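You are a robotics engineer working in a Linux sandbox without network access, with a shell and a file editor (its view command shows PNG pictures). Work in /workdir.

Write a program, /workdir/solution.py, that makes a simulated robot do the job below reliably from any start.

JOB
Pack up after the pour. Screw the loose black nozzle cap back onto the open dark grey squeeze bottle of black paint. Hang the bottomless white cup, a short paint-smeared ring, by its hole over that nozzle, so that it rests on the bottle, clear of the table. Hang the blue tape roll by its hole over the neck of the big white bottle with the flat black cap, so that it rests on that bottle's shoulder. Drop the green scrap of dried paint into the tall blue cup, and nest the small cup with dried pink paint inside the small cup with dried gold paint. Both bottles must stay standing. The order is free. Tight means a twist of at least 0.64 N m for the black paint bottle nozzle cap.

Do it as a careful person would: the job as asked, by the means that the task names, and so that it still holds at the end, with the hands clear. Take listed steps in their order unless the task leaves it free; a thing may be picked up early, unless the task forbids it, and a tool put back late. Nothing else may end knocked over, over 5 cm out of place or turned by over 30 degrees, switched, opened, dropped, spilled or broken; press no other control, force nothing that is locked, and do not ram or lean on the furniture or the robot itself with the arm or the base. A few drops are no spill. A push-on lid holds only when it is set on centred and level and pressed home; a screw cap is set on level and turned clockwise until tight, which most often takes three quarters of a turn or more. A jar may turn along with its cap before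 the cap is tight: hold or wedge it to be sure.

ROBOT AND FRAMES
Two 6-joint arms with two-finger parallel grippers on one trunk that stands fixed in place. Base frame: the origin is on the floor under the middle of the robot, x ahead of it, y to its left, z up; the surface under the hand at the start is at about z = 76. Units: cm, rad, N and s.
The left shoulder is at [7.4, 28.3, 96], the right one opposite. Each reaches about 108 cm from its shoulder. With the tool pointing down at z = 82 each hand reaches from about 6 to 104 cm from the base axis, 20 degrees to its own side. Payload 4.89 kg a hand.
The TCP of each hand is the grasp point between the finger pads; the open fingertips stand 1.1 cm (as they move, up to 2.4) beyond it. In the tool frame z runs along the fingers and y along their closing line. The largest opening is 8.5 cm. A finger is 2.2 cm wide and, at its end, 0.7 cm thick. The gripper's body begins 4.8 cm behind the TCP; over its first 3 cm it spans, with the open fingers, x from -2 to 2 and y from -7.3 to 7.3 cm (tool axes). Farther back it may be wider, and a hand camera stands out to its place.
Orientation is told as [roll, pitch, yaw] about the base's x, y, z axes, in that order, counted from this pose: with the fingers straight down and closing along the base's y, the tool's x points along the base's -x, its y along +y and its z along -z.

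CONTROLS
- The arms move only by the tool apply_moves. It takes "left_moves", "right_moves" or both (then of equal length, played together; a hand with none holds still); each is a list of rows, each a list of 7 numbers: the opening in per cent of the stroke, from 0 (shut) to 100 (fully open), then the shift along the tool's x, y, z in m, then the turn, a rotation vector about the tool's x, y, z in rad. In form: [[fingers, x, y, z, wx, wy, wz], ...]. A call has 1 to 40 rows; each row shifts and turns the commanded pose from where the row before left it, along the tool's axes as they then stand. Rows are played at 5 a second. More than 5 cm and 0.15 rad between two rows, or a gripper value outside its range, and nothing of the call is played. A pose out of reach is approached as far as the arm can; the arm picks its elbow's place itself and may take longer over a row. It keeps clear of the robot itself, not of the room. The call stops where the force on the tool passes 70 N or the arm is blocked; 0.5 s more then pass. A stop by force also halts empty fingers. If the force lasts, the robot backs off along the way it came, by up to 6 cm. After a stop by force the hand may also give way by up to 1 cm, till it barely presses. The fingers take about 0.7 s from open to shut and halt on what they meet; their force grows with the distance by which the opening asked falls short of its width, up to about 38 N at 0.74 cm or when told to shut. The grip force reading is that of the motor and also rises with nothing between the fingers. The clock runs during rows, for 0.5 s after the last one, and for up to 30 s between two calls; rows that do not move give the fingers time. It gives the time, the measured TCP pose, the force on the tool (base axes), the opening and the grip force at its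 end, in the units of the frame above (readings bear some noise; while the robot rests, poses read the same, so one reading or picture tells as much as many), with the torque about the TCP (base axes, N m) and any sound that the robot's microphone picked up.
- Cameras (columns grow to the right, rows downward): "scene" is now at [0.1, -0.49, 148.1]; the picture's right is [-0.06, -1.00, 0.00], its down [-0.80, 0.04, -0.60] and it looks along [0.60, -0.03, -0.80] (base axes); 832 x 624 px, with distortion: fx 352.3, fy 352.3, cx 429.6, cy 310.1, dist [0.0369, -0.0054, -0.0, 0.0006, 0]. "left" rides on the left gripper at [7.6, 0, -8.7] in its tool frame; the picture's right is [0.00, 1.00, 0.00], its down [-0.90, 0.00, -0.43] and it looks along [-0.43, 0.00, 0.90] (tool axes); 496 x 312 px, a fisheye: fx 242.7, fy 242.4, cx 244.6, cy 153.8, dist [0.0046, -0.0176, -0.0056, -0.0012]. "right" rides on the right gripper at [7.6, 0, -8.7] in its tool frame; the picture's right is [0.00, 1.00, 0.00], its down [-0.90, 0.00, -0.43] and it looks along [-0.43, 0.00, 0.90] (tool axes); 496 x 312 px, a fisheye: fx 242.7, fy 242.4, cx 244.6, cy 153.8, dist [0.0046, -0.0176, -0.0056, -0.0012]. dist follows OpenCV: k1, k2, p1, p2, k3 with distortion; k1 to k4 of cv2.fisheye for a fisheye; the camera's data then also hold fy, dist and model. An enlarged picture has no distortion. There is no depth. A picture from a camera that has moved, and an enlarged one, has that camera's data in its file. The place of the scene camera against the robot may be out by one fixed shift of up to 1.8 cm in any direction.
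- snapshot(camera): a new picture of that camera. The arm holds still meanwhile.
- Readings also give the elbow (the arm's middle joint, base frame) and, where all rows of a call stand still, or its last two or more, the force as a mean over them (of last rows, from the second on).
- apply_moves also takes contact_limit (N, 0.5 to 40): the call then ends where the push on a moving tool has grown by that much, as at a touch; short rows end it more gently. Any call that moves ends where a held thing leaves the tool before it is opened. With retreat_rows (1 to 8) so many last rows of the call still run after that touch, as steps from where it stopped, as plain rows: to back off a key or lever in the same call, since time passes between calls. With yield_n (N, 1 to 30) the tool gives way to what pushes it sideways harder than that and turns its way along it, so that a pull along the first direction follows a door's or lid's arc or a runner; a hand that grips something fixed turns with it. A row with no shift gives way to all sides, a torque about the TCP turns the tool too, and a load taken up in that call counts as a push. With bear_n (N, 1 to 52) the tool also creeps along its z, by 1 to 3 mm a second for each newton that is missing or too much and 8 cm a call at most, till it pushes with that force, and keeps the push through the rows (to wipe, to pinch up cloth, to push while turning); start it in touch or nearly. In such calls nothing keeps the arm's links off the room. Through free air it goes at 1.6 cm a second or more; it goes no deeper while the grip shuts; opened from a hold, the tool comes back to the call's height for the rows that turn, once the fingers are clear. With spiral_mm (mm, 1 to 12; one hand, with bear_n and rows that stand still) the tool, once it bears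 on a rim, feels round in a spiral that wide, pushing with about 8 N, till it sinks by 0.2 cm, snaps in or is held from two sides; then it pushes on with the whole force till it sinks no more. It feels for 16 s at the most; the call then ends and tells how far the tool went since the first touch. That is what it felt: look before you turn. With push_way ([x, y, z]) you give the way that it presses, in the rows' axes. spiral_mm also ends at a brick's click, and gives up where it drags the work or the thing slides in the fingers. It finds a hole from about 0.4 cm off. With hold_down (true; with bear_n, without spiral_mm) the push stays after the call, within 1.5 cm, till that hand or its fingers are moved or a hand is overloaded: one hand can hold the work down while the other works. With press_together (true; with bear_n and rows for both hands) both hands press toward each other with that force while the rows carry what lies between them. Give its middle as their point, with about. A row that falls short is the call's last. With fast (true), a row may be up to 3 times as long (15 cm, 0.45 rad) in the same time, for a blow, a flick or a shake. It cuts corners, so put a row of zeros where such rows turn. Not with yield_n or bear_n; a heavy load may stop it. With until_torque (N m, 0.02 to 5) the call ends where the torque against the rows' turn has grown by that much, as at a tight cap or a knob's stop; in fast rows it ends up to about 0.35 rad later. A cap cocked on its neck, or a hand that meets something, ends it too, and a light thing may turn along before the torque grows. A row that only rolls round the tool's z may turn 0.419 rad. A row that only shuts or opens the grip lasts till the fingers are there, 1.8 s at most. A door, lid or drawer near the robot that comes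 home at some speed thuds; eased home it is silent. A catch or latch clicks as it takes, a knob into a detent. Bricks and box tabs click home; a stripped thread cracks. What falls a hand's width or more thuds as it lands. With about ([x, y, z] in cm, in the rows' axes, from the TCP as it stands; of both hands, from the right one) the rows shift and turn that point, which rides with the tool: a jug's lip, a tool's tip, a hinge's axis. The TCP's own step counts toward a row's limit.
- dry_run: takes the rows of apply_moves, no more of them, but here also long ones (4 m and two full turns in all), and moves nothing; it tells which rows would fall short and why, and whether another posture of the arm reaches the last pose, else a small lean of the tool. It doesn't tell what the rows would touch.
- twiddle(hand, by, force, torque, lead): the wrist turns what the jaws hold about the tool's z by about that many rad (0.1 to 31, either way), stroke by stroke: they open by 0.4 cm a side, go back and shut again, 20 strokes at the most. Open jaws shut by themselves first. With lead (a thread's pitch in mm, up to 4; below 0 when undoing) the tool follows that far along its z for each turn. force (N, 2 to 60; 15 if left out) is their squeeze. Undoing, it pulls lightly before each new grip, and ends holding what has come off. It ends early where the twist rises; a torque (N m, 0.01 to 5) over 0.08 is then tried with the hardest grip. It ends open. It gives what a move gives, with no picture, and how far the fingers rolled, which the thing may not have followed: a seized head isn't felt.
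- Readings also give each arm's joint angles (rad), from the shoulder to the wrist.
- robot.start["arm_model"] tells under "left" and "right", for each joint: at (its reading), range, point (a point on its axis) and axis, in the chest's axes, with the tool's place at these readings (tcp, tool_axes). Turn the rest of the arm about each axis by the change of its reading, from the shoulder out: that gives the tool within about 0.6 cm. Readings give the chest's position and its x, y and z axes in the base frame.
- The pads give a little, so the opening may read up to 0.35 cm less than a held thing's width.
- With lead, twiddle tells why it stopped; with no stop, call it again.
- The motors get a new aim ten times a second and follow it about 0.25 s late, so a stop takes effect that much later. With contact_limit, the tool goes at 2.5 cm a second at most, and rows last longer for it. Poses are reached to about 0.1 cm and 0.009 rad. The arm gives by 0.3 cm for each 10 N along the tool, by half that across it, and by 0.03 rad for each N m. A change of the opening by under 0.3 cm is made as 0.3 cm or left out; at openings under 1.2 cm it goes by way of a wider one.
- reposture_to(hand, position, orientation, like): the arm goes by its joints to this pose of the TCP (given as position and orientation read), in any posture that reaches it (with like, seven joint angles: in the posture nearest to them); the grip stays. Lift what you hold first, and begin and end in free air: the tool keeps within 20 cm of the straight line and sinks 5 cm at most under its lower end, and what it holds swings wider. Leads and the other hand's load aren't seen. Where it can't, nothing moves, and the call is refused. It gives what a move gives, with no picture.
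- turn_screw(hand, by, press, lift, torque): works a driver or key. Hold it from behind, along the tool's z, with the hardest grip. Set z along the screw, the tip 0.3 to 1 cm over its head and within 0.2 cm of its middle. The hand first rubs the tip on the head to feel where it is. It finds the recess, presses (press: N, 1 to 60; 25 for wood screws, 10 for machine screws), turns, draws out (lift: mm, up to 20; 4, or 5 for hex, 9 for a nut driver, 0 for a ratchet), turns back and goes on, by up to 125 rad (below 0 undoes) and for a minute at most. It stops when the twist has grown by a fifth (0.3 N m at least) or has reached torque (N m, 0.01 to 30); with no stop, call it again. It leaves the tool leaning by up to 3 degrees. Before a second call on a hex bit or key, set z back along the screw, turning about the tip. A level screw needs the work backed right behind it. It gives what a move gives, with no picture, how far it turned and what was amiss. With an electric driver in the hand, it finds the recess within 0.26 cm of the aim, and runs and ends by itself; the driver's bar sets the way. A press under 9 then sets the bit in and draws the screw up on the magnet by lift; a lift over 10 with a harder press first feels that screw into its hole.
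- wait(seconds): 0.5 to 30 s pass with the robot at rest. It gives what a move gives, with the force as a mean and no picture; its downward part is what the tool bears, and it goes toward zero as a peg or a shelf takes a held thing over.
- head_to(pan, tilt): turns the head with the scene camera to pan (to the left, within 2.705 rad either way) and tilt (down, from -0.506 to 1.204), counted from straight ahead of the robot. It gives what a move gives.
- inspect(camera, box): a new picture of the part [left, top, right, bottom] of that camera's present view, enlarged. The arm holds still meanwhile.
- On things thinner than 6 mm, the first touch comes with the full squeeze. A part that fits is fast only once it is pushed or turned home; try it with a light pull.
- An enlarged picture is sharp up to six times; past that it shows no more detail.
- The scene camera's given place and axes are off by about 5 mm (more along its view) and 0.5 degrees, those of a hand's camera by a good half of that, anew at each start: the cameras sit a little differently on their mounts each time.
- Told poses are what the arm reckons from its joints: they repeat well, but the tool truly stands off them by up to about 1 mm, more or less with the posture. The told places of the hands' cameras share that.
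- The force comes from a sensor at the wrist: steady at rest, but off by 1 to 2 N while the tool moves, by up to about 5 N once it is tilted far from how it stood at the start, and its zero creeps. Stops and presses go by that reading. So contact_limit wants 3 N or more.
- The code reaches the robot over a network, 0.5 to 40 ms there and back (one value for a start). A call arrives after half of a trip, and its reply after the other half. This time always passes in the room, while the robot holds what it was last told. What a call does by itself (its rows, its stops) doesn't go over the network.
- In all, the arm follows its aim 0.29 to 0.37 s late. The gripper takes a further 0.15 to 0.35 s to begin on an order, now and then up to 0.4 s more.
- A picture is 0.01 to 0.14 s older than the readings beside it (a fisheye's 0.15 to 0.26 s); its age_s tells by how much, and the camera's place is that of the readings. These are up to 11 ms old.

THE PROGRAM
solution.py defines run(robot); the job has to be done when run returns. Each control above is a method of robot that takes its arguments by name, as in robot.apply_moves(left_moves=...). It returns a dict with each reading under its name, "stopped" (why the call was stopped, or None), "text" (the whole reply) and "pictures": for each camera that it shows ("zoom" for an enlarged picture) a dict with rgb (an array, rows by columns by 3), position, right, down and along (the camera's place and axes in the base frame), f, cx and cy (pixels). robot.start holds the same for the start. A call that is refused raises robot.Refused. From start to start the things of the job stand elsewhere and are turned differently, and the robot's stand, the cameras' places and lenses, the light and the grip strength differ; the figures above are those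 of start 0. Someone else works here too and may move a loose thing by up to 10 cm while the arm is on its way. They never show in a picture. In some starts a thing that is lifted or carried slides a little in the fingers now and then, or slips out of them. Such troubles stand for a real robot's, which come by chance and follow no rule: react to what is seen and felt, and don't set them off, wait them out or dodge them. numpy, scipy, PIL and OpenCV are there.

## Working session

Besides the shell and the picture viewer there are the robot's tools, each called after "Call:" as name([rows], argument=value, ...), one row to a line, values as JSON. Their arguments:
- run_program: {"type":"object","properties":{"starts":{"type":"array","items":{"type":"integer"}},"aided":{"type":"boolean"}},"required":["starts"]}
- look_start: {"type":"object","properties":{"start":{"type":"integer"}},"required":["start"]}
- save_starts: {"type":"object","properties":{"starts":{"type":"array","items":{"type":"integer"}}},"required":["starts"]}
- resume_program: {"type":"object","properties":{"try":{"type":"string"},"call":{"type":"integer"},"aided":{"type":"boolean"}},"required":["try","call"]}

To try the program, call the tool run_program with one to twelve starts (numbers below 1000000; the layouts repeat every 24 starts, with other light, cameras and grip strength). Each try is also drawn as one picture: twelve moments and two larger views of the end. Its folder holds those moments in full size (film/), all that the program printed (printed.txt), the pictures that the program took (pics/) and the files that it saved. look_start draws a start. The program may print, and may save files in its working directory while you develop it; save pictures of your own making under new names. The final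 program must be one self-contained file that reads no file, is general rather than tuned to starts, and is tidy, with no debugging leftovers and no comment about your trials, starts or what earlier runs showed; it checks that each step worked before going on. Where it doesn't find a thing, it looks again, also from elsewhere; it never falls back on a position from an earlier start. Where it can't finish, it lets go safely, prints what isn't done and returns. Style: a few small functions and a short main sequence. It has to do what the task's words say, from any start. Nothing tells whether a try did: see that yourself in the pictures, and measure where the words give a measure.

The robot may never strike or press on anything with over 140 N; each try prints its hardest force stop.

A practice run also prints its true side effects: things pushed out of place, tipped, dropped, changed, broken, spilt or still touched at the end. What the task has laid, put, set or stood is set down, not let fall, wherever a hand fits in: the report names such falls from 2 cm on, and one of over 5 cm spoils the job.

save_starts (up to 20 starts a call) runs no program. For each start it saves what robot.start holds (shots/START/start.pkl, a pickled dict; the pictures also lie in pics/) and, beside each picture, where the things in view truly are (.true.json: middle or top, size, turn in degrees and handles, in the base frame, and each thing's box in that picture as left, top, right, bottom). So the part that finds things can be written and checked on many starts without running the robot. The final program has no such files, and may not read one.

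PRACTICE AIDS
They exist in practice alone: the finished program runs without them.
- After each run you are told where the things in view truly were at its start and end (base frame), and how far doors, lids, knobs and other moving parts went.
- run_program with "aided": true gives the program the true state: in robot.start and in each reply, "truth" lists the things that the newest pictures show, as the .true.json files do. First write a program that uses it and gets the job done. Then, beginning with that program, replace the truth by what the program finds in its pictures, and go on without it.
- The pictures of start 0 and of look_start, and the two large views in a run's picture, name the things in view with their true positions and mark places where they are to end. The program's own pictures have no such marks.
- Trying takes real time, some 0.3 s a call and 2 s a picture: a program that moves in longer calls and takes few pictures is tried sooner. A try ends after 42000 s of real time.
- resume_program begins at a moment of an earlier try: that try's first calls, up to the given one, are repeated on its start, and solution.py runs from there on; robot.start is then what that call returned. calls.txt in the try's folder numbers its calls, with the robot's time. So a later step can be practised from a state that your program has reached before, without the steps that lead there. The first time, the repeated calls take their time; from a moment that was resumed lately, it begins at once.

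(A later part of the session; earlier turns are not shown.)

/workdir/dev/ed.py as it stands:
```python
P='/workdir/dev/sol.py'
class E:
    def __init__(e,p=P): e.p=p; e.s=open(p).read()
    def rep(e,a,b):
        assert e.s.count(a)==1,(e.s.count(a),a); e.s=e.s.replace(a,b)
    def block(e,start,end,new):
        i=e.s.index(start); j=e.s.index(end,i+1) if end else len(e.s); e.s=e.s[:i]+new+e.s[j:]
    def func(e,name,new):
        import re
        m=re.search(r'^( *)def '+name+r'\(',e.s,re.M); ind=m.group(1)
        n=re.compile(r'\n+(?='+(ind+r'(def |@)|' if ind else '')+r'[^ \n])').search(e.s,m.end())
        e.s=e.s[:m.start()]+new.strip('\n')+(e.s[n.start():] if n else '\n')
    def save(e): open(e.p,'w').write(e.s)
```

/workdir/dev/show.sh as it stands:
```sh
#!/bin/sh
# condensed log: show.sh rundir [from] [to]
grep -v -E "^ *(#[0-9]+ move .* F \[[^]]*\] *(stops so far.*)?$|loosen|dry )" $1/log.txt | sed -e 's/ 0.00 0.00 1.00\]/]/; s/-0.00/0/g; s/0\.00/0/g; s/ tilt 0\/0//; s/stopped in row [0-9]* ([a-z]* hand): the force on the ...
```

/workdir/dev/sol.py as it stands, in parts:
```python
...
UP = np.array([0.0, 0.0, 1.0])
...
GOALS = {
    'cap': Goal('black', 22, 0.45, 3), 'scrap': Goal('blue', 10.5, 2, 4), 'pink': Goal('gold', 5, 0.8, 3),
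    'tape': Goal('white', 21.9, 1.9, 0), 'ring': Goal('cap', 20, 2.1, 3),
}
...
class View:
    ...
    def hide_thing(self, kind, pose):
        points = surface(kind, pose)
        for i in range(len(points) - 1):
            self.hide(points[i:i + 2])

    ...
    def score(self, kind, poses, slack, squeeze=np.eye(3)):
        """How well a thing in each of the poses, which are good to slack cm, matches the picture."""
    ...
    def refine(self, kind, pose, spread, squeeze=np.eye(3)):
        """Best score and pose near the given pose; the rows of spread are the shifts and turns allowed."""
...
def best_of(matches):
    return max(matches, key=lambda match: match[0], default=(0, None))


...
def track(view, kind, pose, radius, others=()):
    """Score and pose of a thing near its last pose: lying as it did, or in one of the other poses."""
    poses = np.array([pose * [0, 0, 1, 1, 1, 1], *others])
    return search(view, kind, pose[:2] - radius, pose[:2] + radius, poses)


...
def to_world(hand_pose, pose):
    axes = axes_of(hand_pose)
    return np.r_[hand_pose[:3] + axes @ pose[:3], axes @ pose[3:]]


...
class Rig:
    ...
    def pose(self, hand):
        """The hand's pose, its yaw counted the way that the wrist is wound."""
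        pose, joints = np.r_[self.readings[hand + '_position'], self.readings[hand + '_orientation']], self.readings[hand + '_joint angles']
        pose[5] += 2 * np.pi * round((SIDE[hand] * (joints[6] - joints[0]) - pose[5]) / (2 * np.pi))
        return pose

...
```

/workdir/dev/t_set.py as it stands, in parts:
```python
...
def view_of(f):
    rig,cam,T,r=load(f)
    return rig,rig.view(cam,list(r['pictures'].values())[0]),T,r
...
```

View /tmp/a.png

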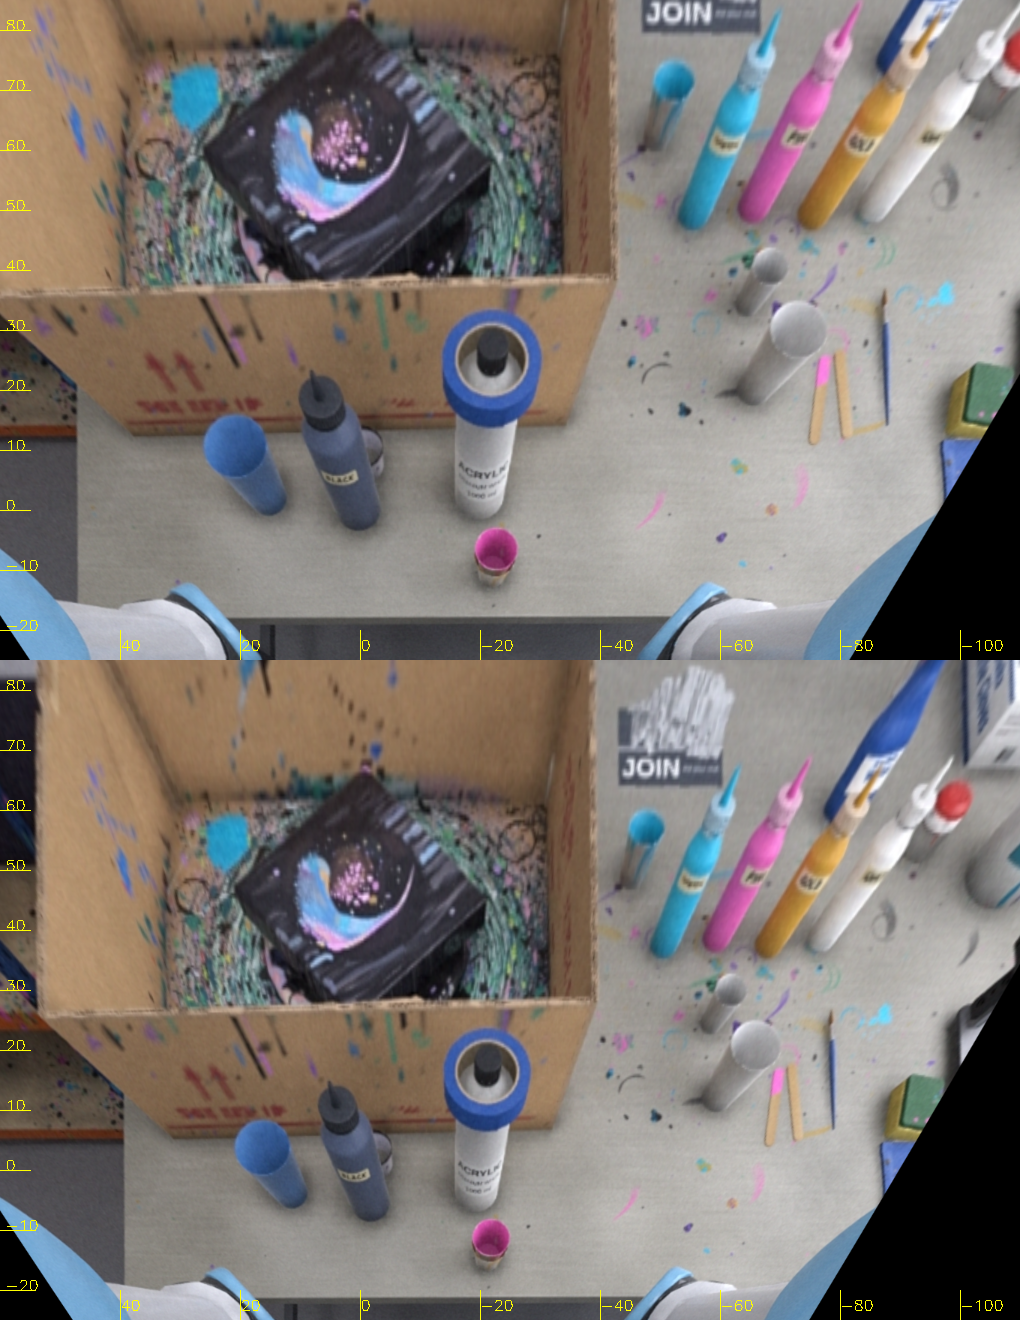

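```bash
cd /workdir && grep -l "spiral\|bear" runs/*/calls.txt | head; grep -h "twiddle\|screw_on left" runs/024_*/log.txt | cut -c1-260 | head -14; ls runs/024_start42 | grep arrived | head -3; python3 - <<'EOF'
import sys; sys.path.insert(0,'dev')
from t_set import *
f=sorted(glob.glob('runs/024_start42/c*_scene_arrived.pkl'))[0]
rig,v,T,r=view_of(f); print(T['cap'], rig.things['black'])
m=np.r_[rig.things['black'][:2],98,UP]
for i in range(6): s,p=track(v,'cap',m,0.45); print(round(s,2),p[:3].round(2))
for i in range(3): s,p=v.refine('cap',m,np.diag([.1,.1,0,0,0,0])); print(round(s,2),p[:3].round(2))
EOF
```

```text
    #51 screw_on left [50.06 5.00 97.92 0.01 0.00 -0.61] w 7.49 0.2 F [-0.3, -0.5, 0.4] the twist at the wrist rose to the torque asked for fingers rolled: 4.52 strokes: 4 stopped: the twist at the wrist rose to the torque asked for
    #51 screw_on left [50.03 0.16 97.97 0.01 -0.01 -0.53] w 7.53 0.0 F [-0.4, -0.1, -0.2] the twist at the wrist rose to the torque asked for fingers rolled: 4.416 strokes: 4 stopped: the twist at the wrist rose to the torque asked for
    #51 screw_on left [50.03 10.05 97.87 -0.00 -0.00 -0.52] w 7.52 0.2 F [0.3, 0.0, 0.1] the twist at the wrist rose to the torque asked for fingers rolled: 4.276 strokes: 4 stopped: the twist at the wrist rose to the torque asked for
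    #51 screw_on left [44.99 0.03 97.87 0.00 -0.00 -0.53] w 7.48 0.0 F [0.4, 0.6, -0.6] the twist at the wrist rose to the torque asked for fingers rolled: 4.433 strokes: 4 stopped: the twist at the wrist rose to the torque asked for
    #52 screw_on left [40.12 9.84 97.87 -0.01 -0.01 -0.51] w 7.47 0.1 F [0.5, 0.2, 0.2] the twist at the wrist rose to the torque asked for fingers rolled: 4.398 strokes: 4 stopped: the twist at the wrist rose to the torque asked for
    #51 screw_on left [49.98 -4.87 97.91 0.01 0.00 -0.61] w 7.49 0.1 F [0.1, 0.0, 0.4] the twist at the wrist rose to the torque asked for fingers rolled: 4.643 strokes: 4 stopped: the twist at the wrist rose to the torque asked for
    #52 screw_on left [50.06 5.03 97.95 0.02 -0.00 -0.62] w 7.42 0.1 F [0.1, 0.4, -0.4] the twist at the wrist rose to the torque asked for fingers rolled: 4.468 strokes: 4 stopped: the twist at the wrist rose to the torque asked for
    #51 screw_on left [45.02 14.88 97.95 -0.01 0.00 -0.55] w 7.49 0.0 F [0.4, 0.1, 0.4] the twist at the wrist rose to the torque asked for fingers rolled: 4.224 strokes: 4 stopped: the twist at the wrist rose to the torque asked for
    #51 screw_on left [50.02 9.93 97.91 -0.00 0.00 -0.53] w 7.44 0.1 F [0.6, -0.2, -0.4] the twist at the wrist rose to the torque asked for fingers rolled: 4.259 strokes: 4 stopped: the twist at the wrist rose to the torque asked for
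    #52 screw_on left [45.00 9.97 97.90 -0.01 -0.01 -0.52] w 7.47 0.0 F [0.1, -0.3, -0.1] the twist at the wrist rose to the torque asked for fingers rolled: 4.416 strokes: 4 stopped: the twist at the wrist rose to the torque asked for
    #52 screw_on left [45.13 0.03 97.92 0.01 0.00 -0.53] w 7.44 0.1 F [0.3, -0.2, -0.3] the twist at the wrist rose to the torque asked for fingers rolled: 4.503 strokes: 4 stopped: the twist at the wrist rose to the torque asked for
    #63 screw_on left [45.12 9.97 97.94 -0.01 -0.00 -0.55] w 7.44 0.0 F [-0.4, -0.5, -0.4] the twist at the wrist rose to the torque asked for fingers rolled: 4.416 strokes: 4 stopped: the twist at the wrist rose to the torque asked for
c059_scene_arrived.pkl
c101_scene_arrived.pkl
c140_scene_arrived.pkl
{'name': 'black paint bottle nozzle cap', 'centre': [50.0, 10.0, 97.9], 'size': [5.1, 5.1, 4.6], 'yaw': -25.0, 'tilt': 0, 'foot_top_z': [95.6, 100.2]} [49.97837127  9.88216356 86.4         0.          0.          1.        ]
0.52 [49.77  9.8  98.  ]
0.52 [49.77  9.8  98.  ]
0.52 [49.77  9.8  98.  ]
0.52 [49.77  9.8  98.  ]
0.52 [49.77  9.81 98.  ]
0.51 [49.74  9.8  98.  ]
0.52 [49.77  9.8  98.  ]
0.52 [49.78  9.8  98.  ]
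0.52 [49.78  9.8  98.  ]
```

```bash
cd /workdir && sh dev/show.sh runs/024_start42 | grep -n -A6 "arrived (cap) #5" | head -12; python3 - <<'EOF'
import sys; sys.path.insert(0,'dev')
from t_set import *
import time
f=sorted(glob.glob('runs/024_start42/c*_scene_arrived.pkl'))[0]
rig,v,T,r=view_of(f)
m=np.r_[rig.things['black'][:2],98,UP]
t=time.time(); out=[track(v,'cap',m,0.45) for i in range(200)]; print(time.time()-t)
print(sorted(round(float(s),2) for s,p in out)[:12]); print([p[:2].round(2) for s,p in out if s<.45])
EOF
```

```text
54:  arrived (cap) #57 t=137
55-    track cap 0.45 (0.36,[48.61 9.82 98.00]) ERR [-1.39 -0.18 0.10]
56-    -> False
57-  screw_on () #59 t=137
58-    approach (black,(right),(-65,-55)) #59 t=137
59-      choose (right,[49.47 9.37 88.54 0 -1.13 0.79]) room [1.18] wall 62.00
60-      track black 1 (0.32,[49.37 9.51 86.40]) ERR [-0.63 -0.49 0]
4.976424694061279
[0.13, 0.27, 0.3, 0.32, 0.32, 0.33, 0.33, 0.34, 0.34, 0.34, 0.34, 0.35]
[array([48.57,  9.65]), array([49.46,  9.63]), array([48.59,  9.72]), array([48.68,  9.89]), array([48.64,  9.88]), array([48.99,  9.71]), array([49.27,  9.83]), array([48.62,  9.53]), array([48.64,  9.53]), array([48.92,  9.76]), array([48.64,  9.68]), array([48.58,  9.77]), array([49.52,  9.65]), array([48.62,  9.83]), array([48.6 ,  9.67]), array([48.57,  9.67]), array([49.62,  9.79]), array([49.66,  9.75]), array([49.24,  9.84]), array([49.45,  9.76]), array([48.58,  9.71]), array([48.54,  9.64]), array([49.06,  9.75]), array([49.62,  9.83]), array([49.61,  9.79])]
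```

```bash
cd /workdir && python3 - <<'EOF'
import sys; sys.path.insert(0,'dev')
from ed import E
e=E()
e.rep("""            slack = np.linalg.norm(spread * [1, 1, 1, 3, 3, 3])
            twists =""","""            twists =""")
e.rep("""            scores = self.score(kind, poses, slack, squeeze)
            best""","""            slack = np.linalg.norm(poses.std(0) * AXIS_WEIGHT)
            scores = self.score(kind, poses, slack, squeeze)
            best""")
e.rep("(poses - pose) * [1, 1, 1, 3, 3, 3]","(poses - pose) * AXIS_WEIGHT")
e.rep("DOWN = np.diag","AXIS_WEIGHT = np.array([1, 1, 1, 3, 3, 3])\nDOWN = np.diag")
e.save()
EOF
cat > dev/t_track.py <<'EOF'
import sys; sys.path.insert(0,'/workdir/dev')
from t_set import *
import time, importlib
if len(sys.argv)>1: exec(sys.argv[1])
fs=sorted(glob.glob('runs/024_*/c*_scene_arrived.pkl')+glob.glob('runs/024_start3[4-9]/c*_see_load.pkl'))
t0=time.time(); bad=0; n=0
for f in fs:
    rig,v,T,r=view_of(f)
    for k,held in rig.loads.values(): v.hide_thing(k,to_world(rig.pose(v.camera),held))
    ks=[GOALS[k].base for k,_ in rig.loads.values()] or [k for k in ('cap','tape','ring') if k not in rig.things and k in T and T[k]['centre'][2]>94]
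    for k in ks:
        out=[]
        for i in range(16):
            m=np.r_[T[k]['centre'],UP]; m[:2]+=np.random.default_rng(i).normal(0,.25,2)
            out.append(track(v,k,m,1 if rig.loads else GOALS[k].play))
        s,p=best_of(out); b=sum(o[0]<s-.06 for o in out); bad+=b; n+=16
        if b: print(f[5:],k,f'{s:.2f}',b,f'{min(o[0] for o in out):.2f}',end=' | ')
print('\nbad',bad,n,round(time.time()-t0))
EOF
python3 dev/t_track.py > /tmp/a.txt & (mkdir -p /tmp/old && cp dev/sol_v3.py /tmp/old/sol.py && python3 -c "
import sys,importlib.util
sp=importlib.util.spec_from_file_location('sol','/tmp/old/sol.py'); m=importlib.util.module_from_spec(sp); sys.modules['sol']=m; sp.loader.exec_module(m)
sys.argv=['x']; exec(open('dev/t_track.py').read())") ; wait; cat /tmp/a.txt
```

```text
024_start34/c059_scene_arrived.pkl cap 0.53 3 0.15 | 024_start34/c177_scene_arrived.pkl ring 0.50 1 0.41 | 024_start35/c073_left_see_load.pkl blue 0.76 14 0.69 | 024_start35/c097_right_see_load.pkl gold 0.74 15 0.67 | 024_start36/c129_scene_arrived.pkl tape 0.66 1 0.57 | 024_start36/c143_left_see_load.pkl cap 0.53 6 0.41 | 024_start36/c151_scene_arrived.pkl ring 0.52 3 0.45 | 024_start37/c059_scene_arrived.pkl cap 0.55 2 0.35 | 024_start37/c154_left_see_load.pkl cap 0.48 2 0.34 | 024_start38/c060_scene_arrived.pkl cap 0.53 5 0.38 | 024_start38/c074_left_see_load.pkl blue 0.79 13 0.64 | 024_start38/c098_left_see_load.pkl gold 0.73 15 0.65 | 024_start38/c150_left_see_load.pkl cap 0.39 4 0.23 | 024_start39/c059_scene_arrived.pkl cap 0.52 4 0.36 | 024_start39/c073_left_see_load.pkl blue 0.77 15 0.70 | 024_start39/c097_right_see_load.pkl gold 0.76 13 0.65 | 024_start39/c129_scene_arrived.pkl tape 0.67 13 0.57 | 024_start39/c143_right_see_load.pkl cap 0.52 2 0.45 | 024_start40/c060_scene_arrived.pkl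 cap 0.52 1 0.37 | 024_start40/c130_scene_arrived.pkl tape 0.68 14 0.58 | 024_start42/c059_scene_arrived.pkl cap 0.52 1 0.34 | 024_start42/c101_scene_arrived.pkl cap 0.52 1 0.30 | 024_start42/c150_scene_arrived.pkl cap 0.42 2 0.22 | 024_start42/c160_scene_arrived.pkl cap 0.41 4 0.21 | 024_start42/c170_scene_arrived.pkl cap 0.39 3 0.22 | 024_start42/c180_scene_arrived.pkl cap 0.41 3 0.21 | 024_start42/c190_scene_arrived.pkl cap 0.41 1 0.27 | 024_start42/c200_scene_arrived.pkl cap 0.43 3 0.32 | 024_start43/c060_scene_arrived.pkl cap 0.54 4 0.20 | 024_start43/c130_scene_arrived.pkl tape 0.66 1 0.55 | 024_start43/c152_scene_arrived.pkl ring 0.50 1 0.44 | 024_start44/c060_scene_arrived.pkl cap 0.55 1 0.40 | 024_start45/c071_scene_arrived.pkl cap 0.53 3 0.40 | 024_start45/c165_scene_arrived.pkl ring 0.45 2 0.37 | 
bad 176 1168 40
024_start38/c150_left_see_load.pkl cap 0.39 1 0.26 | 024_start42/c150_scene_arrived.pkl cap 0.42 1 0.35 | 
bad 2 1168 18
```

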